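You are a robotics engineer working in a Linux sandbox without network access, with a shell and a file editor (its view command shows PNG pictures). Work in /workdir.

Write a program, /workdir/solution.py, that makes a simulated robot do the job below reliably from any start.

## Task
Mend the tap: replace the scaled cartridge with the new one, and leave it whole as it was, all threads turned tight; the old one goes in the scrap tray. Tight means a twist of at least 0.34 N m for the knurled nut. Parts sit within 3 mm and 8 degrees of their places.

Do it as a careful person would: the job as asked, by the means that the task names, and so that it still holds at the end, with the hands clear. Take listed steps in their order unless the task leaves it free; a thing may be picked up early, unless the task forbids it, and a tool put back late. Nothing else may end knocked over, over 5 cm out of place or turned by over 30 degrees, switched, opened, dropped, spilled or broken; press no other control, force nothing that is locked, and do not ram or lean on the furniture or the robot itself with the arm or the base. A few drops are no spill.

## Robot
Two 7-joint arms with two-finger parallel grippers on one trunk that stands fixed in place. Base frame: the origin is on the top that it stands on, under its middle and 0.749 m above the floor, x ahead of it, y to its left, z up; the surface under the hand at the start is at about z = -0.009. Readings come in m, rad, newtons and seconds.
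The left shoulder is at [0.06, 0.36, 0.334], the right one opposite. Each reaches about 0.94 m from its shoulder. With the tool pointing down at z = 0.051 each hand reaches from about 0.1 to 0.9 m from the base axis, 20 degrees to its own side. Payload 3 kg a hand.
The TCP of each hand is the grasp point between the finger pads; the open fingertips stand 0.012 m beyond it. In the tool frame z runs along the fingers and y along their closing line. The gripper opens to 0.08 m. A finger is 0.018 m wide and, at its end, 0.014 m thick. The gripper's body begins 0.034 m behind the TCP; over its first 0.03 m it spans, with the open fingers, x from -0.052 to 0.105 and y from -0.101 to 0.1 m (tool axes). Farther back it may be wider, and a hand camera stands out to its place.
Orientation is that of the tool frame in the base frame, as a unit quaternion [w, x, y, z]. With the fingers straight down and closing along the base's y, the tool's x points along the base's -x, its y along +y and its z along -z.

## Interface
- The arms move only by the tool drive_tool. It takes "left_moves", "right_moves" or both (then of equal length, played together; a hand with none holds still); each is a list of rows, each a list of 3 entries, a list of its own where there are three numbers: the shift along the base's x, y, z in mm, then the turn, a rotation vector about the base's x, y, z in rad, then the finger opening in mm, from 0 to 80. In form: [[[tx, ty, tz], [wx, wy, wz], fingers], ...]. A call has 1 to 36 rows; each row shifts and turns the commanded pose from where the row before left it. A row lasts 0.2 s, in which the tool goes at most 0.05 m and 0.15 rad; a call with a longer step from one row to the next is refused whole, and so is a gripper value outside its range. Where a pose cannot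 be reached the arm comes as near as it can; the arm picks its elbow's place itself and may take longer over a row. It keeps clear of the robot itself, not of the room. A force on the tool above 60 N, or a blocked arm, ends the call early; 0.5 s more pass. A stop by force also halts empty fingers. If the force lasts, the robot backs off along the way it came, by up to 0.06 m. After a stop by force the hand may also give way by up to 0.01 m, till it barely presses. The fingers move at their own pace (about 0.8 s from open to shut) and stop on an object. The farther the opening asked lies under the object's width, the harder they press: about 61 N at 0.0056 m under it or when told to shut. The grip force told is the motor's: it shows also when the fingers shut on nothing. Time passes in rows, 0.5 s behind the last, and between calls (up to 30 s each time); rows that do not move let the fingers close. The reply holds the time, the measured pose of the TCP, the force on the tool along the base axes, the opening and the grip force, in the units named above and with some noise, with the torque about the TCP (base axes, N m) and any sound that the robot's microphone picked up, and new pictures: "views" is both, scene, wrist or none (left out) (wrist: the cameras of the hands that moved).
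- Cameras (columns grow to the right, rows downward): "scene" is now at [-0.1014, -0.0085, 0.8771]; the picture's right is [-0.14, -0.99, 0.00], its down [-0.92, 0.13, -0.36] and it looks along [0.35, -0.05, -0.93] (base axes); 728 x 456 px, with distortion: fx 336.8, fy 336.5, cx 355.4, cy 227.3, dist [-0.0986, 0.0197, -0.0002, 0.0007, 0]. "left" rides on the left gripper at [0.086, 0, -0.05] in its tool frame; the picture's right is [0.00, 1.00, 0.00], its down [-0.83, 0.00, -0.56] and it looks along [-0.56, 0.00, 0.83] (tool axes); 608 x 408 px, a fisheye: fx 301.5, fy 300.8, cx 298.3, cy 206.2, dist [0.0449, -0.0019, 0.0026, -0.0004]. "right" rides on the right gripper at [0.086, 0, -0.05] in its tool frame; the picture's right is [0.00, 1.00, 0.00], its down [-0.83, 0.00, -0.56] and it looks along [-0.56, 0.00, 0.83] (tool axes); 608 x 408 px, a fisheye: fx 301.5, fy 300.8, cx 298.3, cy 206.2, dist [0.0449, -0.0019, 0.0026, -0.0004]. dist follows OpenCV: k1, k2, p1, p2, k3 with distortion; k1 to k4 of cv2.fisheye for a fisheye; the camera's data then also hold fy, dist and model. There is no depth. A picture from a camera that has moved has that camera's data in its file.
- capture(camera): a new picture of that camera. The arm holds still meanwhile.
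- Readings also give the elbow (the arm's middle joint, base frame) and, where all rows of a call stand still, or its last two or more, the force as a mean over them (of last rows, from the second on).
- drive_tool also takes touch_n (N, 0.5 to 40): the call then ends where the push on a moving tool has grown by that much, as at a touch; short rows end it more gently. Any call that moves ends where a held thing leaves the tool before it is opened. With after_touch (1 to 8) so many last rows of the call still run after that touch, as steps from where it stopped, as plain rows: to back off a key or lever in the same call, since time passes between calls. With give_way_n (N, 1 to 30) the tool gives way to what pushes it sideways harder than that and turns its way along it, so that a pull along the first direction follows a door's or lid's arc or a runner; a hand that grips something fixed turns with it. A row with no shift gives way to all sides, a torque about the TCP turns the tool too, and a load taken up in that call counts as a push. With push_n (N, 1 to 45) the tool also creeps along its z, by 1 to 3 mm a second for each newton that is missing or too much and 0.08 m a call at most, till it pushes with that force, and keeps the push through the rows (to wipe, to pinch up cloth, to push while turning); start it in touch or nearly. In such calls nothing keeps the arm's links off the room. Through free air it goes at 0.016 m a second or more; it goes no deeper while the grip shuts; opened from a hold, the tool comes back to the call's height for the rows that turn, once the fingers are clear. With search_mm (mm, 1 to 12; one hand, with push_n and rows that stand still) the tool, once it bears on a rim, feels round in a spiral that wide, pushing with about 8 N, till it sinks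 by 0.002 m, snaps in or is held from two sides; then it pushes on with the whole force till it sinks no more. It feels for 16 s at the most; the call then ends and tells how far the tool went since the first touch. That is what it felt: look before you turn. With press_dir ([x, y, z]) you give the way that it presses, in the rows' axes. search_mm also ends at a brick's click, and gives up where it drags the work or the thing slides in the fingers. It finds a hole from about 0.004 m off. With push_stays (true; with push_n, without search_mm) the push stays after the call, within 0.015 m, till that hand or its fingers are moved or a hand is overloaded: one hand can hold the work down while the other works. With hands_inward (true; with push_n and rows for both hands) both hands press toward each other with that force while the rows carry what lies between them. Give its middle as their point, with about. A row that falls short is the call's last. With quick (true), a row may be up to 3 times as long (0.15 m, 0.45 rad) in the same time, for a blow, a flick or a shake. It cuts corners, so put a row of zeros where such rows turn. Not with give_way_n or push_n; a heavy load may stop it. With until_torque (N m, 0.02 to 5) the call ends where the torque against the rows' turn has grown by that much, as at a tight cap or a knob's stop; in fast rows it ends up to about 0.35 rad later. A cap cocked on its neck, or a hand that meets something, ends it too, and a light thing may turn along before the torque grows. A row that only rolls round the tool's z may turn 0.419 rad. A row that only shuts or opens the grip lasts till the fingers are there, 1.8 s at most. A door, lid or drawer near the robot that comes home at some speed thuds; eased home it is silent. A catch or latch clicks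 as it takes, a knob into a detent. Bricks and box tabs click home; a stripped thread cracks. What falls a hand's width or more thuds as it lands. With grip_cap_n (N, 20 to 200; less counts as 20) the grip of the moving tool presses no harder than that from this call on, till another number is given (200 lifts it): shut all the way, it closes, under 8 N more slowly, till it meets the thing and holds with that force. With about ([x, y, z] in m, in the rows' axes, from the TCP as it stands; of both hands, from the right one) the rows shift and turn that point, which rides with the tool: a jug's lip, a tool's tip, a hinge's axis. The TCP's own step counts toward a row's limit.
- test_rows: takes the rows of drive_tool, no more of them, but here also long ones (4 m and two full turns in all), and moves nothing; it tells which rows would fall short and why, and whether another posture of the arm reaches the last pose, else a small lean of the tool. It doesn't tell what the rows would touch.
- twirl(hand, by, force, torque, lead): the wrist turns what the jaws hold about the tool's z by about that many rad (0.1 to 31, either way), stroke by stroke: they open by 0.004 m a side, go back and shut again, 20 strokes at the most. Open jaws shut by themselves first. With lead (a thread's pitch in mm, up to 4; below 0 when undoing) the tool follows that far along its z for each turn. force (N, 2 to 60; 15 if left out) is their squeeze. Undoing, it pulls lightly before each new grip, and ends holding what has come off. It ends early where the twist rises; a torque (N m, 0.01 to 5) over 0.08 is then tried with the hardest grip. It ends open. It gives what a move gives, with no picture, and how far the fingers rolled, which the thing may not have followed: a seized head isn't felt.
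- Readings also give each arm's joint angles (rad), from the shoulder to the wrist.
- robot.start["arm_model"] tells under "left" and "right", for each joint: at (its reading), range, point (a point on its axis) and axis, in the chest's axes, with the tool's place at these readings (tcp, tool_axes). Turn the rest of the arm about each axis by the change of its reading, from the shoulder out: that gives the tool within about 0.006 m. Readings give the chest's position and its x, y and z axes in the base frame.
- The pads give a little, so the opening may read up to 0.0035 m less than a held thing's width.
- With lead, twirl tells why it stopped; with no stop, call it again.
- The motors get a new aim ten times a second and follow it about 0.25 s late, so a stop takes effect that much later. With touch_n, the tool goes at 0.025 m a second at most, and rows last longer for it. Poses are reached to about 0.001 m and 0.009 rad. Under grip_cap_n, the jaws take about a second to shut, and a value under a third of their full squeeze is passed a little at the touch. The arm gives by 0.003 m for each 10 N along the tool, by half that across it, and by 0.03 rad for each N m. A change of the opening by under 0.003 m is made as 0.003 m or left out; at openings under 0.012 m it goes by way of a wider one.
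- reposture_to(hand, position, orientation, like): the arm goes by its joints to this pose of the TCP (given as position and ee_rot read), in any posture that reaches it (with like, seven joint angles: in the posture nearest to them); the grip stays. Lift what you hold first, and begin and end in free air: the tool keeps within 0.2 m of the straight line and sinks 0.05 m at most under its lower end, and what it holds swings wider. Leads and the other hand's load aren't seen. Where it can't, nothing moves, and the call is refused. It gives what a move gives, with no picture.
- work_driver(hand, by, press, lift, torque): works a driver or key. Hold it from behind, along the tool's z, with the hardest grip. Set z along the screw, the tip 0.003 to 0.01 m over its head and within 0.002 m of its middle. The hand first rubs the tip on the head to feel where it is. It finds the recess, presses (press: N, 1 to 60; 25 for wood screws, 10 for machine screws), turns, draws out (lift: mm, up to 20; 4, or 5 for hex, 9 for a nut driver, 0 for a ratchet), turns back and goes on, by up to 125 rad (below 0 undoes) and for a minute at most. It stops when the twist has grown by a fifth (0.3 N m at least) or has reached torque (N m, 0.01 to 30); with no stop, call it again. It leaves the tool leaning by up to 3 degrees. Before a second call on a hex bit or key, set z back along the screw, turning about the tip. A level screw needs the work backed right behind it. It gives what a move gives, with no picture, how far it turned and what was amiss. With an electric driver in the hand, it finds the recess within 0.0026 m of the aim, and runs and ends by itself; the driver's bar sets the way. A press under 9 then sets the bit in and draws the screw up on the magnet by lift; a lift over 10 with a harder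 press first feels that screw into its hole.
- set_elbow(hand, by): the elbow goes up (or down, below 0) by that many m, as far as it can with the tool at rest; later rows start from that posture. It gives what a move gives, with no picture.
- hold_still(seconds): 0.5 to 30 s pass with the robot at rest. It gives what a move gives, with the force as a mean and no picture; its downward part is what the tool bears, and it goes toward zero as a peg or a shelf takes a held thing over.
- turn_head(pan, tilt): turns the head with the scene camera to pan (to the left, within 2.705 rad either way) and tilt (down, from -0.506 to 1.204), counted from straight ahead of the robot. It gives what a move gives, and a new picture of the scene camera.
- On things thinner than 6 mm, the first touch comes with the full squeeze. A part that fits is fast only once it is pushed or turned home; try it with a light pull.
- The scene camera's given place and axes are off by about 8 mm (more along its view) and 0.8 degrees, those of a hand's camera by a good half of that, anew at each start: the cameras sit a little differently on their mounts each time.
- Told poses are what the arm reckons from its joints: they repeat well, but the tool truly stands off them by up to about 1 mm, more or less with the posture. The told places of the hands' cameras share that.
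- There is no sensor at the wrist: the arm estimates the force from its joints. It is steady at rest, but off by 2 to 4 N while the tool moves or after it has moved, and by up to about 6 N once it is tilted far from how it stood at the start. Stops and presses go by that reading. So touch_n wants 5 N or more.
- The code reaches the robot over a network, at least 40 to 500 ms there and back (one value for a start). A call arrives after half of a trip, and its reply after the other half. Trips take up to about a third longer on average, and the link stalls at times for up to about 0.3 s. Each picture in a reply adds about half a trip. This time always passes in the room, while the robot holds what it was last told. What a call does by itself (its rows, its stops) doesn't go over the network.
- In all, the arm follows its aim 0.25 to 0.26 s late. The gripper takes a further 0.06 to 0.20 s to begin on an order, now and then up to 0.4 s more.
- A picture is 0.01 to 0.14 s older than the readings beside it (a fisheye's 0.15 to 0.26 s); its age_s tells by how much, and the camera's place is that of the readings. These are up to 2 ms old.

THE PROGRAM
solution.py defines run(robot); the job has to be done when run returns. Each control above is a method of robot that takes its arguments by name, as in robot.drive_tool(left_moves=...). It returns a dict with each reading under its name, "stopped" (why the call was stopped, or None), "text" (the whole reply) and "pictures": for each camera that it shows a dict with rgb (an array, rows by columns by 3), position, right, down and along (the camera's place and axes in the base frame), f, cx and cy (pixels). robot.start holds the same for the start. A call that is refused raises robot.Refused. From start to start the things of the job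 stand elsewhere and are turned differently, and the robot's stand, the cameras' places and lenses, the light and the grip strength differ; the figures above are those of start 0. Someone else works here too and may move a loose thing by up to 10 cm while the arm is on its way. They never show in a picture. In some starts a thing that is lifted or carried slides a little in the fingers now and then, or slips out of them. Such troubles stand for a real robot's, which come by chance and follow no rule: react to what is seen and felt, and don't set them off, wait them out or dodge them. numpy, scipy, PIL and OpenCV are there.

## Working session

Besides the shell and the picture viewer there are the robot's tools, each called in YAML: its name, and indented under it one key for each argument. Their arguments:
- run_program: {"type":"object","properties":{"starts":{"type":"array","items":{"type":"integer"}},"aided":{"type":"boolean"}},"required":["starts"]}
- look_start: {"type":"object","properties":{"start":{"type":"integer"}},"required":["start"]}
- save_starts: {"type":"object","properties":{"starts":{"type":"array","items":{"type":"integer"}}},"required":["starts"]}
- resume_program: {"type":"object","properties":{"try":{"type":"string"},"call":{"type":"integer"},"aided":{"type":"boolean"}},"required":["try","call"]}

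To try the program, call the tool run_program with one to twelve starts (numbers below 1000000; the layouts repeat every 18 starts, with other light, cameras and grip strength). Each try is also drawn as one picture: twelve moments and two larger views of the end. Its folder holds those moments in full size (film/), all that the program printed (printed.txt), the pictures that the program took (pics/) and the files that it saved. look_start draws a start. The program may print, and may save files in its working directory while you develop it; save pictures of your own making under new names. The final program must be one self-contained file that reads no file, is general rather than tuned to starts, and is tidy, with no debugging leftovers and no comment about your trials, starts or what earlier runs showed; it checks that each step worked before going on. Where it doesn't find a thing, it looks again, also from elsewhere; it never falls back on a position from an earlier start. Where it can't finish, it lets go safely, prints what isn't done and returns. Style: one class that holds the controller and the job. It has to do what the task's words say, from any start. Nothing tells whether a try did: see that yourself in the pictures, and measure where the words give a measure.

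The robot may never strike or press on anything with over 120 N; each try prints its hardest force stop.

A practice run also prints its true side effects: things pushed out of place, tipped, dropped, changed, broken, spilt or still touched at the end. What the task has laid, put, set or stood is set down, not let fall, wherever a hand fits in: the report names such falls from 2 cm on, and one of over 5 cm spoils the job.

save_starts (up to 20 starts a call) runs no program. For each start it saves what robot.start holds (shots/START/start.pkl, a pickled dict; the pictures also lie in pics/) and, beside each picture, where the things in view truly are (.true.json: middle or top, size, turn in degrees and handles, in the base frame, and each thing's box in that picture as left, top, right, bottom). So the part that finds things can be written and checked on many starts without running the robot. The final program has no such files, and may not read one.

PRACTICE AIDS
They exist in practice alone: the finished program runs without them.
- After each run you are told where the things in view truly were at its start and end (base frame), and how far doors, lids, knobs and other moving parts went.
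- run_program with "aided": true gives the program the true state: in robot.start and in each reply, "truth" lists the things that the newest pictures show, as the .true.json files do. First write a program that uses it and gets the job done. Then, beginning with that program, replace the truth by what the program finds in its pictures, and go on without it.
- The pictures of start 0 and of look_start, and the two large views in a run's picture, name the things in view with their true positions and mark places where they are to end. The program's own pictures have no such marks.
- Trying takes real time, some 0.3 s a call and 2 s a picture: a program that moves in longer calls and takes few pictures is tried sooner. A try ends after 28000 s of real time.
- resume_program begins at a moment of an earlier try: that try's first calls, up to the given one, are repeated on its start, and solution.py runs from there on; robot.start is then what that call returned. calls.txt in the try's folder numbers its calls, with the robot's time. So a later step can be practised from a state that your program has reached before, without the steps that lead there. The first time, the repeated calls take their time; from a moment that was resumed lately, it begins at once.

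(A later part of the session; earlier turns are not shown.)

```bash
cd /workdir && cat src/a_geom.py src/b_things.py src/d_paths.py
```

```text
"""Mends a mixer tap: takes it apart, changes the cartridge and builds it up again.

Lengths are in mm and angles in rad. A pose is a 4 x 4 matrix. Shapes are given
at nominal size, with z up from the part's foot; the true size is measured.
"""
import itertools
from types import SimpleNamespace as Record

import cv2
import numpy as np
from scipy.spatial.transform import Rotation

UP = np.array([0.0, 0.0, 1.0])


# ---------------------------------------------------------------- poses

def pose(shift=(0, 0, 0), turn=(0, 0, 0)):
    matrix = np.eye(4)
    matrix[:3, :3] = cv2.Rodrigues(np.array(turn, float))[0]
    matrix[:3, 3] = shift
    return matrix


def inverse(matrix):
    result = np.eye(4)
    result[:3, :3] = matrix[:3, :3].T
    result[:3, 3] = -matrix[:3, 3] @ matrix[:3, :3]
    return result


def apply(matrix, points):
    return np.asarray(points, float) @ matrix[:3, :3].T + matrix[:3, 3]


def shifted(matrix, shift):
    return pose(shift) @ matrix


def raised(matrix, height):
    return shifted(matrix, (0, 0, height))


def turned(matrix, turn, about=None):
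    """The pose turned by a rotation vector in base axes, about a point or its own origin."""
    about = matrix[:3, 3] if about is None else np.asarray(about, float)
    return pose(about, turn) @ pose(-about) @ matrix


def turn_between(first, second):
    return Rotation.from_matrix(second[:3, :3] @ first[:3, :3].T).as_rotvec()


def unit(vectors):
    return vectors / np.maximum(np.linalg.norm(vectors, axis=-1, keepdims=True), 1e-9)


def grid(*axes):
    return np.stack(np.meshgrid(*axes, indexing="ij"), -1)


def wrapped(angle, period=2 * np.pi):
    return (angle + period / 2) % period - period / 2


def yaw_of(matrix):
    return np.arctan2(matrix[1, 0], matrix[0, 0])


def lean_of(matrix):
    return np.arccos(np.clip(matrix[2, 2], -1, 1))


def apart(first, second):
    return np.linalg.norm(first[:3, 3] - second[:3, 3])


def aside(point, matrix):
    """How far a point lies from the vertical through a pose."""
    return np.hypot(*(point[:2] - matrix[:2, 3]))


def tool_pose(point, heading, pitch=0.0):
    """Fingers down with the camera facing along heading; pitch above 0 lifts the camera's side."""
    return pose(point, (0, 0, heading)) @ pose(turn=(0, np.pi + pitch, 0))


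def heading_of(tool):
    return np.arctan2(-tool[0, 1], tool[1, 1])


# ---------------------------------------------------------------- shapes

def cone(z0, z1, r0, r1=None, bore=0.0, lines="side low high", at=(0, 0)):
    """A round solid; lines names those of its edges that show in a picture."""
    return Record(round=True, z0=z0, z1=z1, r0=r0, r1=r0 if r1 is None else r1, bore=bore,
                  lines=lines, frame=pose((*at, 0)))


def block(x, y, z, lines="side low high", taper=0.0, frame=None):
    """A box over three ranges, whose top may be narrower by taper on each side."""
    low, high = np.array([x, y, z], float).T
    return Record(round=False, low=low, high=high, taper=taper, lines=lines,
                  frame=pose() if frame is None else frame)


def scaled(shape, scale):
    result = []
    for solid in shape:
        lengths = {name: value * scale for name, value in vars(solid).items() if name not in ("round", "lines", "frame")}
        frame = shifted(solid.frame, (scale - 1) * solid.frame[:3, 3])
        result.append(Record(round=solid.round, lines=solid.lines, frame=frame, **lengths))
    return result


def placed(shape, matrix):
    return [Record(**{**vars(solid), "frame": matrix @ solid.frame}) for solid in shape]


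def distance(shape, points):
    """About how far the points lie outside of the shape (below 0: inside)."""
    nearest = np.full(points.shape[:-1], np.inf)
    for solid in shape:
        local = apply(inverse(solid.frame), points)
        if solid.round:
            radius, z = np.hypot(local[..., 0], local[..., 1]), local[..., 2]
            slope = (solid.r1 - solid.r0) / (solid.z1 - solid.z0)
            wall = (radius - solid.r0 - slope * (z - solid.z0)) / np.hypot(1, slope)
            across = np.maximum(radius - max(solid.r0, solid.r1), solid.bore - radius if solid.bore else -np.inf)
            beyond = np.stack([across, np.maximum(solid.z0 - z, z - solid.z1)], -1)
        else:
            wall = -np.inf
            beyond = np.maximum(solid.low - local, local - solid.high)
            if solid.taper:
                share = (local[..., 2:] - solid.low[2]) / (solid.high[2] - solid.low[2])
                beyond[..., :2] += solid.taper * np.clip(share, 0, 1)
        gap = np.linalg.norm(np.maximum(beyond, 0), axis=-1) + np.minimum(beyond.max(-1), 0)
        nearest = np.minimum(nearest, np.maximum(gap, wall))
    return nearest


def segment(start, end, count):
    share = (np.arange(count)[:, None] + 0.75) / (count + 0.5)
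    start, end = np.asarray(start, float), np.asarray(end, float)
    return start + share * (end - start), np.tile(unit(end - start), (count, 1))


def circle(radius, z, count):
    angle = (np.arange(count) + 0.5) * 2 * np.pi / count
    cos, sin = np.cos(angle), np.sin(angle)
    return np.c_[radius * cos, radius * sin, np.full(count, z)], np.c_[-sin, cos, np.zeros(count)]


def corners(solid, count=24):
    """The lower and the upper rim of a solid, in its own frame."""
    if solid.round:
        return circle(solid.r0, solid.z0, count)[0], circle(solid.r1, solid.z1, count)[0]
    (x0, y0, z0), (x1, y1, z1), t = solid.low, solid.high, solid.taper
    return (np.array([[x0, y0, z0], [x1, y0, z0], [x1, y1, z0], [x0, y1, z0]]),
            np.array([[x0 + t, y0 + t, z1], [x1 - t, y0 + t, z1], [x1 - t, y1 - t, z1], [x0 + t, y1 - t, z1]]))


def skin(shape, spacing=9.0):
    """Points spread over the shape's surface."""
    points = []
    for solid in shape:
        if solid.round:
            levels = np.linspace((solid.r0, solid.z0), (solid.r1, solid.z1), 2 + int((solid.z1 - solid.z0) / spacing))
            local = np.concatenate([circle(r, z, 4 + int(6 * r / spacing))[0] for r, z in levels])
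        else:
            local = grid(*(np.linspace(a, b, 2 + int((b - a) / spacing)) for a, b in zip(solid.low, solid.high)))
            local = local[((local == solid.low) | (local == solid.high)).any(-1)]
        points.append(apply(solid.frame, local))
    return np.concatenate(points)


def grounded(shape, matrix):
    """The pose raised or lowered till the shape rests on the plane z = 0."""
    return raised(matrix, -apply(matrix, skin(shape, 4))[:, 2].min())


def samples_on(length):
    return int(np.clip(length / 2.5, 2, 40))


def outline(shape, eye):
    """Points on the shape's edges and on its contour as seen from eye, with their tangents."""
    points, tangents = [], []
    for solid in shape:
        lines = []
        if solid.round:
            rims = (("low", solid.r0, solid.z0), ("high", solid.r1, solid.z1),
                    ("under", solid.bore, solid.z0), ("mouth", solid.bore, solid.z1))
            lines += [circle(r, z, 8 + samples_on(6 * r)) for name, r, z in rims if name in solid.lines]
            if "side" in solid.lines:
                x, y, z = apply(inverse(solid.frame), eye)
                slope = (solid.r1 - solid.r0) / (solid.z1 - solid.z0)
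                reach = (solid.r0 + slope * (z - solid.z0)) / max(np.hypot(x, y), 1e-6)
                for side in (-1, 1) if abs(reach) < 1 else ():
                    angle = np.arctan2(y, x) + side * np.arccos(reach)
                    way = np.array([np.cos(angle), np.sin(angle)])
                    lines.append(segment([*(solid.r0 * way), solid.z0], [*(solid.r1 * way), solid.z1],
                                         samples_on(solid.z1 - solid.z0)))
        else:
            low, high = corners(solid)
            pairs = {"side": zip(low, high), "low": zip(low, np.roll(low, 1, 0)),
                     "high": zip(high, np.roll(high, 1, 0))}
            for name in solid.lines.split():
                lines += [segment(a, b, samples_on(np.linalg.norm(b - a))) for a, b in pairs[name]]
        points += [apply(solid.frame, line[0]) for line in lines]
        tangents += [line[1] @ solid.frame[:3, :3].T for line in lines]
    return np.concatenate(points), np.concatenate(tangents)


def hidden(shape, points, eye):
    """Which of the points the shape hides from eye."""
    if not len(points):
        return np.zeros(0, bool)
    steps = np.cumsum(np.geomspace(0.9, 14, 48))[:, None]
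    rays = points[:, None] + unit(eye - points)[:, None] * steps
    middle = rays.mean(0)
    span = np.linalg.norm(rays - middle, axis=-1).max()
    return distance([solid for solid in shape if distance([solid], middle).min() < span], rays).min(1) < -0.25


# ---------------------------------------------------------------- the things

BOARD = [block((-62.4, 82.1), (-53, 53), (0.5, 18.9)), block((-3, 23), (-75, 75), (0, 4), "")]
BODY = [cone(18.9, 93.2, 25.6, lines="side"), cone(93.2, 105.3, 20.15, bore=17.2, lines=""),
        block((20, 132.1), (-15.6, 15.6), (36, 56.6), "high", frame=pose(turn=(0, -0.185, 0)))]
CARTRIDGE = [cone(8.7, 35.7, 16.55, lines="side high"), cone(35.7, 48.4, 11.5, lines="side high"), cone(0.3, 8.7, 16.55),
             block((-4.92, 4.92), (-4.92, 4.92), (48.9, 74.1), "side low"),
             block((-4.92, 4.92), (-4.92, 4.92), (74.1, 77.4), "side high", taper=1.4),
             block((-3.35, 3.35), (-19.5, 19.5), (16.3, 23.8))]
NUT = [cone(0, 23.5, 23.27, bore=20.3, lines="side low under"), cone(23.5, 27.15, 23.27, bore=11.9, lines="high mouth")]
RING = [cone(1.4, 7.7, 16.8, bore=11.6, lines="side low high mouth under")]
DOME = [cone(0, 30.7, 25.8, bore=23.8, lines="side low under"), cone(30.7, 35.5, 25.8, 24.6, 22, "side"),
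        cone(35.5, 39.8, 24.6, 22.4, 13.1, "side"), cone(39.8, 43, 22.4, 19.5, 13.1, "side"),
        cone(43, 45.6, 19.5, 15.3, 13.1, "side mouth")]
LEVER = [cone(0, 22.5, 21.07, lines="side high"), cone(22.5, 25.5, 21.07, 14.9, lines="side"),
         cone(25.5, 27.5, 14.9, 5, lines=""),
         block((18, 90.3), (-9.7, 9.7), (16.6, 20.8), "low high", frame=pose(turn=(0, -0.128, 0)))]
WHOLE_TAP = BOARD + BODY + placed(DOME, pose(93.1 * UP)) + placed(LEVER, pose(140.6 * UP, (0, 0.03, 0)))
OPEN_TAP = (BOARD + BODY + placed(CARTRIDGE, pose(82.3 * UP)) + placed(NUT, pose(95.4 * UP))
            + placed(RING, pose(122.6 * UP)))
TRAY_RIM = [block((-62.5, 62.5), (-48, 48), (0, 27), "high")]
TRAY = [block((-66, 66), y, (0, 29)) for y in ((-51, -43), (43, 51))]
TRAY += [block(x, (-51, 51), (0, 29)) for x in ((-66, -57), (57, 66))]
TRAY_SPOTS = [(x, y, 4) for x in (0, 25, -25) for y in (0, 13, -13)]
LEAFLET = [block((-7, 60), (-250, 250), (0, 350), frame=pose(turn=(0, 0.56, 0))),
           block((120, 230), (-250, 250), (0, 200))]
WALL = [block((0, 200), (-900, 900), (0, 900))]
ROBOT = [cone(0, 90, 58), block((-40, 65), (-30, 30), (60, 140)), *placed([cone(0, 500, 40)], pose(turn=(0, -0.1, 0))),
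         block((-100, 150), (250, 470), (0, 15)), cone(0, 400, 85, at=(60, 360)),
         block((-100, 150), (-470, -250), (0, 15)), cone(0, 400, 85, at=(60, -360))]

STEM_TOP = 159.7
THREAD_PITCH = 1.5
THREAD_LENGTH = 5.0
TIGHT = 0.34

SHOULDER = np.array([60.0, -360.0, 334.0])
CAMERA_MOUNT = pose((86.2, 0.25, -50.65), (0, -0.5977, 0)) @ pose(turn=(0, 0, np.pi / 2))
FINGERTIP = 12.0
PALM = 34.5
HAND = [block((-31, 31), (-101, 101), (-100, -PALM)), block((31, 105), (-17, 17), (-90, -PALM)),
        block((-52, -31), (-25, 25), (-90, -PALM)), cone(-270, -100, 55)]
HAND_SKIN = skin(HAND, 14)
PITCHES = (0, 0.2, -0.2, 0.35, -0.35, 0.55, -0.55, 0.75, -0.75)


def dip_of(pitch):
    """How much deeper the fingers' corners reach when the tool is pitched."""
    return FINGERTIP * (np.cos(pitch) - 1) + 9 * abs(np.sin(pitch))


def fingers(opening):
    half = opening / 2
    one = [block((-9, 9), (half, half + 14), (-6, FINGERTIP)), block((-10, 10), (half + 8, half + 21), (-15, -6)),
           block((-11, 11), (half + 12, half + 30), (-PALM, -15))]
    return one + placed(one, pose(turn=(0, 0, np.pi)))


def pad_edges(opening):
    """The edges of the dark finger pads that stand out in every picture of the hand's camera."""
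    lines = (segment((9, 9, -4), (9, 9, 7), 8), segment((9, 2, 9.3), (9, 7, 9.3), 4),
             segment((-9, 2, -5.25), (-9, 6, -5.25), 4))
    points, tangents = (np.concatenate(column) for column in zip(*lines))
    points[:, 1] += opening / 2
    return np.r_[points, points * [1, -1, 1]], np.r_[tangents, tangents * [1, -1, 1]]


def parts_at(scale):
    """The loose parts at their true size.

    seat is the height of a part's foot in the tap. holds are the height and the
    width at which it is gripped: the first when it stands, the others when it
    has tumbled. warmth is the range of its colour, rests are its poses on the
    ground. period is the turn after which it looks the same (0: any turn), spins
    are the hand's headings on it, seatings the turns in which it fits the tap,
    and twists the further turns to try there, one at each attempt.
    """
    def part(name, shape, seat, height, width, waists, warmth, leans=(), squeeze=200, push=8, period=0,
             spins=range(0, 360, 10), seatings=(0,), twists=(0,)):
        shape = scaled(shape, scale)
        middle = skin(shape)[:, 2].max() / 2 * UP
        rests = [pose()] + [grounded(shape, pose(turn=(0, lean, 0)) @ pose(-middle)) for lean in np.radians(leans)]
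        return Record(name=name, shape=shape, seat=seat * scale, width=width * scale, middle=middle, warmth=warmth,
                      holds=[(height, width * scale), *np.multiply(waists, scale)], rests=rests, squeeze=squeeze,
                      push=push, period=np.radians(period), spins=np.radians(spins), seatings=np.radians(seatings),
                      twists=itertools.cycle(np.radians(twists)))

    def under_palm(seat):
        return (STEM_TOP - seat) * scale - PALM + 1.2

    def cartridge(name, warmth):
        return part(name, CARTRIDGE, 82.3, 48.5 * scale + FINGERTIP + 2.5, 9.7, [(31, 33.1), (60, 9.7)], warmth,
                    leans=(90, 79, 103), push=10, period=180, spins=(0, 90, 180, 270), seatings=(0, 180),
                    twists=(0, 6, -6, 90))

    return (part("lever", LEVER, 140.6, 15.5 * scale, 42.1, [(11, 42.1)], (-0.4, 0.3), push=12, period=360,
                 spins=(180, 150, 210, 0, 30, 330), twists=(-1, 3, -5)),
            part("dome cover", DOME, 93.1, under_palm(93.1), 51.6, [(18, 51.6)], (-0.4, 0.25), leans=(90, 180),
                 squeeze=20, push=16),
            part("stop ring", RING, 122.6, FINGERTIP + 1.3, 32.8, [(4.5, 32.8)], (0.35, 2), squeeze=20),
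            part("knurled nut", NUT, 95.4, under_palm(95.4 + THREAD_LENGTH), 46.5, [(13.5, 46.5)], (0.25, 2),
                 leans=(90, 180), seatings=range(0, 360, 20)),
            cartridge("old cartridge", (0.12, 0.8)), cartridge("new cartridge", (-2, -0.05)))


def middle_of(part):
    return apply(part.pose, part.middle)


def is_upright(part):
    return lean_of(part.pose) < 0.15


def facing_of(part):
    """The direction in which a part leans, or else its turn about the vertical."""
    x, y, _ = part.pose[:3, 2]
    return np.arctan2(y, x) if np.hypot(x, y) > 0.15 else heading_of(part.pose)


def gap_for(width):
    return min(width + 24, 80)


# ---------------------------------------------------------------- paths

def wrist_of(tool):
    """Where the right arm's wrist joint stands at this pose of the tool."""
    axis = tool[:3, 2]
    flange = tool[:3, 3] - 207 * axis
    inward = (SHOULDER - flange) * [1, 1, 0]
    return flange + 88 * unit(inward - axis * (inward @ axis))


def forearm_of(tool):
    """Points inside the lower end of the right forearm, which bulges to the left."""
    wrist = wrist_of(tool)
    inward = unit((SHOULDER - wrist) * [1, 1, 0])
    return wrist + grid((0, 60, 120), (0, 75)).reshape(-1, 2) @ [inward + 0.4 * UP, np.cross(inward, UP)]


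def bearing_of(point):
    return np.arctan2(point[1] - SHOULDER[1], point[0] - SHOULDER[0])


def easy_heading(point):
    """The heading at which the right wrist is in the middle of its range."""
    return bearing_of(point) + np.pi / 4


def roll_of(tool):
    return wrapped(heading_of(tool) - easy_heading(wrist_of(tool)))


def within_reach(tool):
    return 190 < np.linalg.norm(wrist_of(tool) - SHOULDER) < 725 and abs(roll_of(tool)) < 2.7 and tool[2, 2] < -0.45


def line(start, end, step=35.0):
    """The poses of a straight move; the heading goes round the way that the wrist allows."""
    first, last = (easy_heading(wrist_of(tool)) + roll_of(tool) for tool in (start, end))
    level = turned(start, -first * UP)
    lean, shift = turn_between(level, turned(end, -last * UP)), end[:3, 3] - start[:3, 3]
    count = 1 + int(max(np.linalg.norm(shift) / step, (np.linalg.norm(lean) + abs(last - first)) / 0.145))
    return [shifted(turned(turned(level, share * lean), (first + share * (last - first)) * UP), share * shift)
            for share in np.linspace(0, 1, count + 1)]


def path_through(poses):
    return [each for start, end in zip(poses, poses[1:]) if not np.allclose(start, end) for each in line(start, end)]


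def rows_of(path, opening):
    return [[(end[:3, 3] - start[:3, 3]).tolist(), turn_between(start, end).tolist(), float(opening)]
            for start, end in zip(path, path[1:])]


def screw_rows(angle, rise, opening, step=0.4):
    """Rows that turn the tool about the vertical while it rises."""
    count = 1 + int(abs(angle) / step)
    return [[[0, 0, float(rise / count)], [0, 0, float(angle / count)], float(opening)]] * count
```

```bash
cd /workdir && cat src/c_see.py; cat dev/wrap.py dev/drop.py
```

```text
# ---------------------------------------------------------------- pictures

MAP_STEP = 4.0
MAP = grid(np.arange(-100, 960, MAP_STEP), np.arange(-720, 660, MAP_STEP), [0.0])[:, :, 0]
WORK_AREA = (MAP[..., 0] > 0) & (MAP[..., 0] < 680) & (np.abs(MAP[..., 1]) < 520)


def told_camera(picture):
    axes = np.stack([picture["right"], picture["down"], picture["along"]], 1)
    return pose(1000 * np.array(picture["position"]), Rotation.from_matrix(axes).as_rotvec())


def view_of(picture):
    """A picture as brightness, redness and blueness, on log scales so that shade leaves the last two alone."""
    smooth = cv2.GaussianBlur(np.asarray(picture["rgb"], np.float32), (0, 0), 0.7)
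    red, green, blue = np.moveaxis(np.log(smooth + 25), -1, 0)
    usable = np.zeros(red.shape, np.float32)
    usable[4:-4, 4:-4] = 1
    if picture["model"] == "fisheye":
        rows, columns = np.indices(red.shape)
        usable *= np.hypot(columns - picture["cx"], rows - picture["cy"]) < 1.08 * picture["f"]
    return Record(lens=picture, camera=told_camera(picture), usable=usable, edge_maps=None,
                  tones=np.dstack([(red + green + blue) / 3, red - green, blue - green]))


def project(view, points):
    """Pixels of points that are given in the camera's frame."""
    lens = view.lens
    x, y, z = np.moveaxis(points, -1, 0)
    k = lens["dist"]
    if lens["model"] == "fisheye":
        radius = np.maximum(np.hypot(x, y), 1e-9)
        angle = np.arctan2(radius, z)
        gain = angle * np.polyval([*k[::-1], 1], np.minimum(angle, 1.5) ** 2) / radius
        u, v = x * gain, y * gain
    else:
        x, y = x / np.maximum(z, 1), y / np.maximum(z, 1)
        square = x * x + y * y
        gain = np.polyval([k[4], k[1], k[0], 1], square)
        u = x * gain + 2 * k[2] * x * y + k[3] * (square + 2 * x * x)
        v = y * gain + 2 * k[3] * x * y + k[2] * (square + 2 * y * y)
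    return np.stack([lens["f"] * u + lens["cx"], lens["fy"] * v + lens["cy"]], -1)


def pixels_of(view, points):
    return project(view, apply(inverse(view.camera), points))


def sample(image, pixels):
    flat = pixels.reshape(len(pixels), -1, 2).astype(np.float32)
    values = cv2.remap(image, flat, None, cv2.INTER_LINEAR, borderMode=cv2.BORDER_REPLICATE)
    return values.reshape(pixels.shape[:-1] + image.shape[2:])


def lookup(layer, points):
    """The values that a layer of the table's map has at the points."""
    return sample(layer, (points - MAP[0, 0])[..., 1::-1] / MAP_STEP)


def silhouette(view, shape, border):
    """The pixels that a shape in the base frame covers, with a border round them."""
    mask = np.zeros(view.usable.shape, np.uint8)
    for solid in shape:
        rims = apply(solid.frame, np.linspace(*corners(solid), 9)).reshape(-1, 3)
        points = apply(inverse(view.camera), np.r_[rims, skin([solid], 40)])
        points = points[points[:, 2] > 0]
        if len(points):
            cv2.fillConvexPoly(mask, cv2.convexHull(np.clip(project(view, points), -3000, 3000).astype(np.int32)), 1)
    return cv2.dilate(mask, np.ones((2 * border + 1,) * 2, np.uint8)) > 0


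def table_map(view, height):
    """The picture laid out on a level plane, with its colours told against that of the table."""
    pixels = pixels_of(view, MAP + height * UP)
    tones, seen = sample(view.tones, pixels), sample(view.usable, pixels) > 0.9
    middle = seen & WORK_AREA
    known = tones[middle if middle.any() else ...].reshape(-1, 3)
    order = np.argsort(known[:, 1] - known[:, 2])
    light, red, blue = np.moveaxis(tones - np.median(known[order[:len(order) // 2]], 0), -1, 0)
    warmth = red - blue
    bare = seen & (np.abs(cv2.blur(warmth, (3, 3))) < 0.13) & (np.abs(light) < 0.5)
    return Record(seen=seen, bare=bare, light=light, red=red * seen, warmth=warmth * seen)


def find_table(room):
    """The part of the map that the table covers, and the pose of the wall along its far edge."""
    _, labels, stats, _ = cv2.connectedComponentsWithStats((room > 12).astype(np.uint8))
    areas = stats[1:, cv2.CC_STAT_AREA]
    if not len(areas):
        raise RuntimeError("the table is not to be seen")
    bare = np.isin(labels, 1 + np.flatnonzero(areas > 0.15 * areas.max()))
    top = cv2.fillConvexPoly(np.zeros(room.shape, np.uint8), cv2.convexHull(cv2.findNonZero(bare.astype(np.uint8))), 1)
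    edges = []
    for yaw in np.radians(range(-35, 36)):
        depths = MAP[bare] @ [np.cos(yaw), np.sin(yaw), 0]
        edges.append((np.sum(depths > depths.max() - 15), pose(turn=yaw * UP) @ pose((depths.max() + 12, 0, 0))))
    return cv2.erode(top, np.ones((9, 9)), borderValue=0), best_of(edges)[1]


def best_stamp(patches, yaws):
    """Where on the table map the masks best fill their rectangles: (mask, x range, y range, weight) each."""
    size = int(max(np.hypot(np.abs(x).max(), np.abs(y).max()) for _, x, y, _ in patches) / MAP_STEP) + 1
    offsets = MAP_STEP * grid(np.arange(-size, size + 1), np.arange(-size, size + 1), [0])[:, :, 0]
    found = []
    for yaw in yaws:
        u, v, _ = np.moveaxis(apply(pose(turn=(0, 0, -yaw)), offsets), -1, 0)
        score = 0
        for mask, x, y, weight in patches:
            kernel = ((u > x[0]) & (u < x[1]) & (v > y[0]) & (v < y[1])).astype(np.float32)
            score += weight * cv2.filter2D(mask.astype(np.float32), -1, kernel / kernel.sum(),
                                           borderType=cv2.BORDER_CONSTANT)
        found.append((score.max(), pose(MAP.reshape(-1, 3)[score.argmax()], (0, 0, yaw))))
    return best_of(found)


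def find_rectangle(mask, bare, half_length, half_width):
    """The pose of a rectangle of the mask with bare table round it, or None."""
    x, y = np.array([-half_length, half_length]), np.array([-half_width, half_width])
    mask, outer = mask & WORK_AREA, [-20, 20]
    score, place = best_stamp([(mask * 1.0 - 0.6 * bare, x, y, 1), (bare * 1.0 - 0.5 * mask, x + outer, y + outer, 1)],
                              np.radians(np.arange(0, 180, 3)))
    return place if score > 0.4 else None


def find_board(table):
    return find_rectangle((table.warmth > 0.36) & (table.red < 0.44), table.bare, 75, 55)


def find_tray(table):
    return find_rectangle(table.red > 0.44, table.bare, 63, 48)


def find_leaflet(table):
    """The middle of the leaflet's lower edge, with x toward its back, or None."""
    paper = (table.warmth > 0.11) & (table.light > -0.15)
    score, place = best_stamp([(paper, (0, 60), (-215, 215), 1), (table.bare, (-30, 0), (-215, 215), 1),
                               (table.bare, (0, 40), (215, 290), 0.2), (table.bare, (0, 40), (-290, -215), 0.2)],
                              np.radians(np.arange(-50, 51, 2)))
    return place if score > 1.5 else None


def visible_edges(view, shape, place, covers=()):
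    """Points and tangents, in the shape's frame, of those edges that the camera can see."""
    points, tangents = outline(shape, apply(inverse(place), view.camera[:3, 3]))
    there = apply(place, points)
    seen = sample(view.usable, pixels_of(view, there)) > 0.9
    seen[seen] = ~hidden(placed(shape, place) + list(covers), there[seen], view.camera[:3, 3])
    return points[seen], tangents[seen]


def traced(view, points, tangents):
    """Pixels and picture normals of edge points that are given in the camera's frame."""
    pixels = project(view, points)
    along = unit(project(view, points + 0.1 * tangents) - pixels)
    return pixels, along[:, ::-1] * [1, -1]


def edge_maps(view):
    """For twelve directions: how clearly an edge with that normal runs by each pixel."""
    if view.edge_maps is None:
        tones = view.tones * np.float32([1, 1.5, 1.5])
        du, dv = cv2.Sobel(tones, -1, 1, 0) / 4, cv2.Sobel(tones, -1, 0, 1) / 4
        uu, uv, vv = (cv2.blur((a * b).sum(-1), (3, 3)) for a, b in ((du, du), (du, dv), (dv, dv)))
        faint = 0.04 ** 2 + 2 * np.percentile(uu + vv, 30)
        view.edge_maps = np.array([
            np.maximum(((uu - vv) * np.cos(angle) + 2 * uv * np.sin(angle)) / (uu + vv + faint), 0) ** 2 * view.usable
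            for angle in np.arange(12) * np.pi / 6], np.float32)
    return view.edge_maps


def match(view, shape, places, ways, covers=()):
    """The best of the poses, each tried with shifts of up to the given vectors either way, and its score."""
    maps, best = edge_maps(view), (0.0, places[0])
    step = 2.5 * apart(view.camera, places[0]) / view.lens["f"]
    shares = grid(*(np.linspace(-1, 1, 2 * int(np.linalg.norm(way) / step) + 3) for way in ways))
    shifts = shares.reshape(-1, len(ways)) @ np.array(ways, float)
    for place in places:
        points, tangents = visible_edges(view, shape, place, covers)
        if len(points) < 20:
            continue
        matrix = inverse(view.camera) @ place
        pixels, normals = traced(view, apply(matrix, points), tangents @ matrix[:3, :3].T)
        layer = np.rint(np.arctan2(normals[:, 1], normals[:, 0]) * 12 / np.pi).astype(int) % 12
        slopes = pixels_of(view, apply(place, points) + np.eye(3)[:, None]) - pixels
        moved = np.rint(pixels + np.tensordot(shifts, slopes, 1)).astype(int)
        columns, rows = np.moveaxis(np.clip(moved, 0, np.array(maps.shape[:0:-1]) - 1), -1, 0)
        scores = maps[layer, rows, columns].sum(1) / (len(points) + 15)
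        if scores.max() > best[0]:
            best = scores.max(), shifted(place, shifts[scores.argmax()])
    return best


def off_colour(view, part, place, covers):
    """How far the picture's colour on the part's wall, at that pose, lies outside of the part's own range."""
    points = skin(part.shape[:2])
    pixels = pixels_of(view, apply(place, points * [0.85, 0.85, 1]))
    covered = hidden(placed(part.shape, place) + covers, apply(place, points), view.camera[:3, 3])
    tones = sample(view.tones, pixels)[(sample(view.usable, pixels) > 0.9) & ~covered]
    warmth = np.median(tones[:, 1] - tones[:, 2]) if len(tones) else 0
    return min(abs(warmth - np.clip(warmth, *part.warmth)), 0.25)


def appraise(view, part, place, spread, covers, doubt):
    """Refines a pose of the part; gives how well edges, colour and room bear it out, and the pose."""
    place, support = fit_pose([view], part.shape, place, spread, covers)
    score, _ = match(view, part.shape, [place], [UP], covers)
    overlaps = distance(covers, apply(place, skin(part.shape))).min() < -4
    return (score + support) / 2 - off_colour(view, part, place, covers) - doubt * (1 + overlaps), place


def best_of(finds):
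    return max(finds, key=lambda find: find[0])


def clutter(view, known, top, level):
    """Points over the table's top where edges of all directions crowd outside of the known shape, the plainest first."""
    eye, points = view.camera[:3, 3], MAP + (level + 22) * UP
    over_top = lookup(top, eye + (points - eye) * (eye[2] - level) / (eye[2] - level - 22))
    pixels, unknown = pixels_of(view, points), ~silhouette(view, known, 4)
    layers = (sample(cv2.blur(layer * unknown, (5, 5)) * view.usable, pixels) for layer in edge_maps(view)[::3])
    crowd = np.min([cv2.GaussianBlur(layer * over_top, (0, 0), 14 / MAP_STEP) for layer in layers], 0)
    peaks = (crowd == cv2.dilate(crowd, np.ones((11, 11)))) & (crowd > 0.012)
    return MAP[peaks][np.argsort(-crowd[peaks])]


def nearest_edges(view, pixels, normals, reach):
    """For each pixel: how far along its normal the likeliest edge lies, and how clear it is."""
    offsets = np.arange(-reach - 1.5, reach + 1.6, 0.5)
    along = np.array([-1.5, 0, 1.5])[:, None] * (normals[:, ::-1] * [1, -1])[:, None, None]
    tones = sample(view.tones, pixels[:, None, None] + offsets[:, None, None] * normals[:, None, None] + along).mean(2)
    strength = np.linalg.norm((tones[:, 4:] - tones[:, :-4]) * [1, 1.5, 1.5], axis=-1)
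    before, middle, after = strength[:, :-2], strength[:, 1:-1], strength[:, 2:]
    merit = np.sqrt(middle) * np.exp(-0.5 * (offsets[3:-3] / (0.8 * reach)) ** 2)
    merit *= (middle >= before) & (middle > after)
    best = np.arange(len(pixels)), merit.argmax(1)
    a, b, c = before[best], middle[best], after[best]
    fine = np.clip(0.25 * (c - a) / np.maximum(2 * b - a - c, 1e-9), -0.25, 0.25)
    return offsets[3:-3][best[1]] + fine, (merit[best] > 0) * b ** 2 / (b ** 2 + 0.07 ** 2)


def fit_edges(edges, spread, reaches):
    """Finds the parameters that lay model edges on those of the pictures.

    edges(parameters) gives (view, points, tangents, placing) entries, where
    placing(parameters) is the matrix from the points' frame to the camera's.
    spread tells how far from 0 each parameter is likely to be. Also gives the
    share of the points that found an edge.
    """
    spread = np.asarray(spread, float)
    x, support = np.zeros(len(spread)), []
    for reach in reaches:
        entries = [entry for entry in edges(x * spread) if len(entry[1])]
        for _ in range(3):
            normal, pull, support = np.eye(len(x)), -x, [0] * 10
            for view, points, tangents, placing in entries:
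                matrix = placing(x * spread)
                pixels, normals = traced(view, apply(matrix, points), tangents @ matrix[:3, :3].T)
                miss, clear = nearest_edges(view, pixels, normals, reach)
                nudged = np.array([apply(placing((x + step) * spread), points) for step in 1e-3 * np.eye(len(x))])
                slopes = ((project(view, nudged) - pixels) * normals).sum(-1) / 1e-3
                weights = clear / (1 + (miss / (0.35 * reach)) ** 2)
                normal = normal + (slopes * weights) @ slopes.T
                pull = pull + (slopes * weights) @ miss
                support.extend(clear * (np.abs(miss) < 1))
            x = x + np.linalg.solve(normal, pull)
    return x * spread, np.mean(support)


def fit_pose(views, shape, start, spread, covers=(), frame=None, reaches=(4, 2.5, 2)):
    """Refines a pose by shifts along and turns about the axes of frame; gives it with its support."""
    frame = pose(start[:3, 3]) if frame is None else frame

    def place(x):
        return frame @ pose(x[:3], x[3:]) @ inverse(frame) @ start

    def edges(x):
        return [(view, *visible_edges(view, shape, place(x), covers),
                 lambda x, view=view: inverse(view.camera) @ place(x)) for view in views]

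    change, support = fit_edges(edges, spread, reaches)
    return place(change), support


def find_mount(view, opening):
    """The hand camera's mount, roughly: where it must sit to show the dark finger pads as it does."""
    shifts = grid(*[np.arange(-18, 18.1, 1.2)] * 3).reshape(-1, 1, 3)

    def brightness(*patches):
        points = np.concatenate([grid(*patch).reshape(-1, 3) for patch in patches]) + [0, opening / 2, 0]
        points = np.r_[points, points * [1, -1, 1]]
        return sample(view.tones[..., 0], project(view, apply(inverse(CAMERA_MOUNT), points - shifts)))

    pads = brightness(([9], [2, 7.5], [-3, 2, 8]), ([-8, 0], [2, 5], [-4.5]), ([-4], [0.5], [-2, 4]))
    around = brightness(([9], [10.5, 12], [-2, 2, 7]), ([9], [2, 7], [11]), ([-10], [2, 5], [-6.5]), ([-7], [-2], [-2, 4]))
    contrast = np.minimum(around - pads.mean(1, keepdims=True), 0.5).mean(1) - pads.std(1)
    return shifted(CAMERA_MOUNT, shifts[contrast.argmax(), 0])


def calibrate(sightings, mount, site, scale, reaches):
    """Finds the hand camera's mount and the tap's place and size together.

    sightings pairs each view with the shape, in the tap's frame, that it shows.
    """
    def mounted(x):
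        return mount @ pose(x[:3], x[3:6])

    def sited(x):
        return site @ pose(x[6:9], (0, 0, x[9]))

    def edges(x):
        entries = []
        for view, shape in sightings:
            view.camera = view.tool @ mounted(x)
            entries.append((view, *pad_edges(view.opening), lambda x: inverse(mounted(x))))
            entries.append((view, *visible_edges(view, scaled(shape, scale), sited(x)),
                            lambda x, view=view: inverse(view.tool @ mounted(x)) @ sited(x)
                            @ np.diag([1 + x[10]] * 3 + [1])))
        return entries

    change, support = fit_edges(edges, [2, 2, 2, 0.008, 0.008, 0.008, 5, 5, 5, 0.03, 0.03], reaches)
    return mounted(change), sited(change), scale * (1 + change[10]), support




# ================= development logging (not part of the final program)
import pickle as _pk, time as _tm, traceback as _tb, sys as _sys
np.set_printoptions(precision=2, suppress=True, linewidth=200)
_S = Record(n=0, job=None, truth={}, fits=[], hook=None, said=set())
_print, _log = print, open('log.txt', 'w')
def print(*a):
    _print(*a, file=_log); _log.flush()
    line = ' '.join(map(str, a))[:110]
    if str(a[0]).startswith(('Trouble', 'Not done', 'cpu', 'The nut')) and line not in _S.said and not (a[0] == 'Not done:' and 'nd' in _S.said): _print(line); _S.said |= {line, 'nd' if a[0] == 'Not done:' else ''}
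def _p6(T): return np.r_[T[:3, 3], np.degrees([yaw_of(T), lean_of(T)])].round(1).tolist()
class _Spy:
    def __init__(s, r): s._r = r; s.start = r.start; s.Refused = r.Refused
    def __getattr__(s, name):
        f = getattr(s._r, name)
        def call(**kw):
            r = f(**kw)
            who = '>'.join(x.name for x in _tb.extract_stack() if hasattr(TapMender, x.name) and x.name not in ('work', 'drive', 'bring', 'manage'))
            extra = [l[:150] for l in r['text'].split('\n') if l and not l.startswith(('left_', 'right_', 'chest', 'head', 'clock', 'truth', 'left joints', 'right joints', 'stops so far', 'picture', 'right:', 'scene:'))]
            extra = [e.split('; the commanded')[0].replace('(right hand)', '') for e in extra]
            if name == 'test_rows':
                if 'every row' not in r['text']: print('   test', who, extra)
            elif 'right_position' in r:
                w, x, y, z = r['right_ee_rot']; T = pose(1000 * np.array(r['right_position']), Rotation.from_quat([x, y, z, w]).as_rotvec())
                print('%6.1f %s %s h%.1f l%.1f F%s Tz%.2f w%.1f %s' % (r['clock'], who, T[:3, 3].round(1).tolist(), np.degrees(heading_of(T)), 180 - np.degrees(lean_of(T)), r['right_force'], r['right_wrist_torque'][2], 1000 * r['right_gripper_width'], (extra or '') if 'travel' not in who and 'straighten' not in who else (r['right_joint angles'], extra)))
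            for e in extra:
                if name != 'test_rows' and ('leant' in e or 'limit' in e or 'thud' in e or 'blocked' in e): print('Trouble* %.0f' % r['clock'], who[-30:], e)
            if r.get('truth'): _S.truth = {t['name']: t for t in r['truth'] if isinstance(t, dict)}
            _sys.stdout.flush()
            return r
        return call
_view_of, _fit_pose, _match, _calibrate, _look = view_of, fit_pose, match, calibrate, TapMender.look
def view_of(p):
    v = _view_of(p); v.n = _S.n; _S.n += 1
    if p['model'] != 'fisheye': _dump(v)
    return v
def _dump(v):
    j = _S.job
    st = {k: getattr(j, k) for k in ('mount', 'site', 'scale', 'tray', 'leaflet', 'grip', 'room', 'top', 'wall', 'attempt')}
    st['parts'] = [(p.pose, p.where) for p in j.parts]
    who = [x.name for x in _tb.extract_stack() if hasattr(TapMender, x.name)]
    _pk.dump(dict(pic=v.lens, tool=getattr(v, 'tool', None), opening=getattr(v, 'opening', None), state=st, truth=_S.truth, who=who, part=getattr(_S, 'part', None)), open('v%03d.pkl' % v.n, 'wb'))
def _look2(s): v = _look(s); _dump(v); return v
TapMender.look = _look2
_NAMES = {'lever': 'tap lever', 'stop ring': 'scald stop ring', 'old cartridge': 'scaled cartridge'}
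def _name(shape): return next((p.name for p in _S.job.parts if p.shape is shape), '?')
def match(view, shape, *a, **k):
    r = _match(view, shape, *a, **k); print('   match v%d %s %.2f %s' % (view.n, _name(shape), r[0], _p6(r[1]))); return r
def fit_pose(views, shape, start, spread, covers=(), **k):
    r = _fit_pose(views, shape, start, spread, covers, **k); n = _name(shape); t = _S.truth.get(_NAMES.get(n, n))
    print('   fit v%d %s %.2f %s' % (views[0].n, n, r[1], _p6(r[0])), ('TRUE', t['centre'], t['foot_top_z'][0], t['yaw'], t['tilt']) if t else '')
    _S.fits.append((views[0].n, n, shape, r[0], r[1], views[0].camera)); _pk.dump(_S.fits, open('fits.pkl', 'wb')); return r
def calibrate(*a):
    r = _calibrate(*a); d = inverse(CAMERA_MOUNT) @ r[0]
    print('   CAL mount', r[0][:3, 3] - CAMERA_MOUNT[:3, 3], np.degrees(turn_between(pose(), d)), 'site', np.r_[r[1][:3, 3], np.degrees(yaw_of(r[1]))], 'scale %.4f support %.2f' % r[2:]); return r
_cg, _bring = TapMender.check_grip, TapMender.bring
def _cg2(s, v):
    a = s.grip.in_hand; r = _cg(s, v); b = s.grip.in_hand
    print('   GRIP %s moved %s turned %s' % (s.held.name, (b @ inverse(a))[:3, 3], np.degrees(turn_between(a, b)))); return r
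TapMender.check_grip = _cg2
_sf = TapMender.set_fingers
def _sf2(s, o, **k):
    _sf(s, o, **k)
    if k: print('   grip force', s.reading['right_gripper_force'])
    if k and _tb.extract_stack()[-2].name == 'pick' and s.reading.get('truth') is not None or k and _tb.extract_stack()[-2].name == 'pick' and _S.truth: s.look()
TapMender.set_fingers = _sf2
def _bring2(s, part, goal): _S.part = part.name; return _bring(s, part, goal)
TapMender.bring = _bring2
def run(robot):
    t = _tm.process_time(); _S.job = TapMender(_Spy(robot))
    (_S.hook or TapMender.work)(_S.job)
    print('cpu %.0f s, pictures %d' % (_tm.process_time() - t, _S.n))

# ---- practice hook: lets parts fall on their way, to exercise the recovery
DROP = {('old cartridge', 0): 1, ('new cartridge', 1): 1, ('knurled nut', 1): 1, ('stop ring', 1): 1, ('dome cover', 1): 1, ('lever', 1): 1}
TRIES = 8
def hook(j):
    rng = np.random.default_rng(int(1e4 * j.reading['pictures']['scene']['f']) % 10**6); done = set(); drive = TapMender.drive
    def drive2(s, rows, **o):
        who = [x.name for x in _tb.extract_stack()]
        key = s.held and (s.held.name, int('insert' in who))
        if s.held and who[-3:-1] == ['carry_over', 'travel'] and key not in done:
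            done.add(key)
            if rng.random() < DROP.get(key, 0):
                k = int(rng.integers(0, min(len(rows), 33))); w = s.width() + 14
                print('DROP', key, k, 'of', len(rows))
                s.reading = s.robot.drive_tool(right_moves=rows[:k] + [[a, b, w] for a, b, _ in (rows + screw_rows(0, 0, 0) * 3)[k:k + 3]])
                return drive(s, screw_rows(0, 0, 0))
        return drive(s, rows, **o)
    TapMender.drive = drive2
    look = TapMender.look; limit = [0]; manage = TapMender.manage
    def look2(s):
        if _S.n > limit[0]: raise StopIteration_()
        return look(s)
    class StopIteration_(Exception): pass
    def manage2(s, name, step): limit[0] = _S.n + 70; return manage(s, name, step)
    TapMender.look, TapMender.manage = look2, manage2
    try: j.work()
    except StopIteration_: print('Not done: gave up', _S.part)
_S.hook = hook
```

```bash
cd /workdir && python3 - <<'E'
import re
s=open('dev/drop.py').read()
s=re.sub(r"DROP = \{.*\}\n", "DROP = {('lever', 0): .25, ('dome cover', 0): .25, ('stop ring', 0): .15, ('knurled nut', 0): .25, ('old cartridge', 0): .4, ('new cartridge', 1): .5, ('knurled nut', 1): .4, ('stop ring', 1): .3, ('dome cover', 1): .5, ('lever', 1): .7}\n", s, 1)
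open('dev/drop.py','w').write(s)
E
./mk dev/drop.py; cat dev/ctx.sh dev/callat.sh; cat dev/slides.py | head -40; du -sh runs; df -h /workdir | tail -1
```

```text
1523 build/plain.py
#!/bin/bash
# ctx.sh run pattern before after
grep -v '   match\|   test' /workdir/runs/$1/log.txt | grep -m${5:-1} -B$3 -A$4 "$2" | sed 's/the force on the tool changed by as much as was asked/touch/; s/(\[[^]]*\], \[\])//; s/pick>approach>/p>a>/' | cut -c1-200
#!/bin/bash
# callat.sh run clock
grep " $2 s " /workdir/runs/$1/calls.txt
exec(open('dev/lib.py').read())
N={'lever': 'tap lever', 'stop ring': 'scald stop ring', 'old cartridge': 'scaled cartridge'}
for run in sorted(glob.glob('runs/'+sys.argv[1])):
    ref=None; pos={}
    for f in files(run[5:]):
        d=pickle.load(open(f,'rb'))
        if d['tool'] is None: continue
        for k,t in d['truth'].items():
            c=np.array(t.get('centre') or t.get('top'))*1000
            if k in pos and k!=N.get(d['part'],d['part']) and np.linalg.norm(c-pos[k])>6 or k in pos and 'approach' in d['who'] and np.linalg.norm(c-pos[k])>6: print(run,f[-8:],'MOVED',k,c-pos[k],d['part'],d['who'][-3:],t.get('tilt'))
            pos[k]=c
        t=d['truth'].get(N.get(d['part'],d['part']))
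        if not t: continue
        rel=apply(inverse(d['tool']),np.array(t['centre'])*1000)
        if d['who'][-1]=='pick': ref=rel,t['tilt']
        elif 'carry_over' in d['who'] and ref and (np.linalg.norm(rel-ref[0])>1.5 or t['tilt']>3): print(run,f[-8:],'SLIDE',d['part'],rel-ref[0],ref[1],t['tilt'])
5.0G	runs
/dev/vda        252G  6.6G   75G   9% /<stdin>:3: DeprecationWarning: 'count' is passed as positional argument
```

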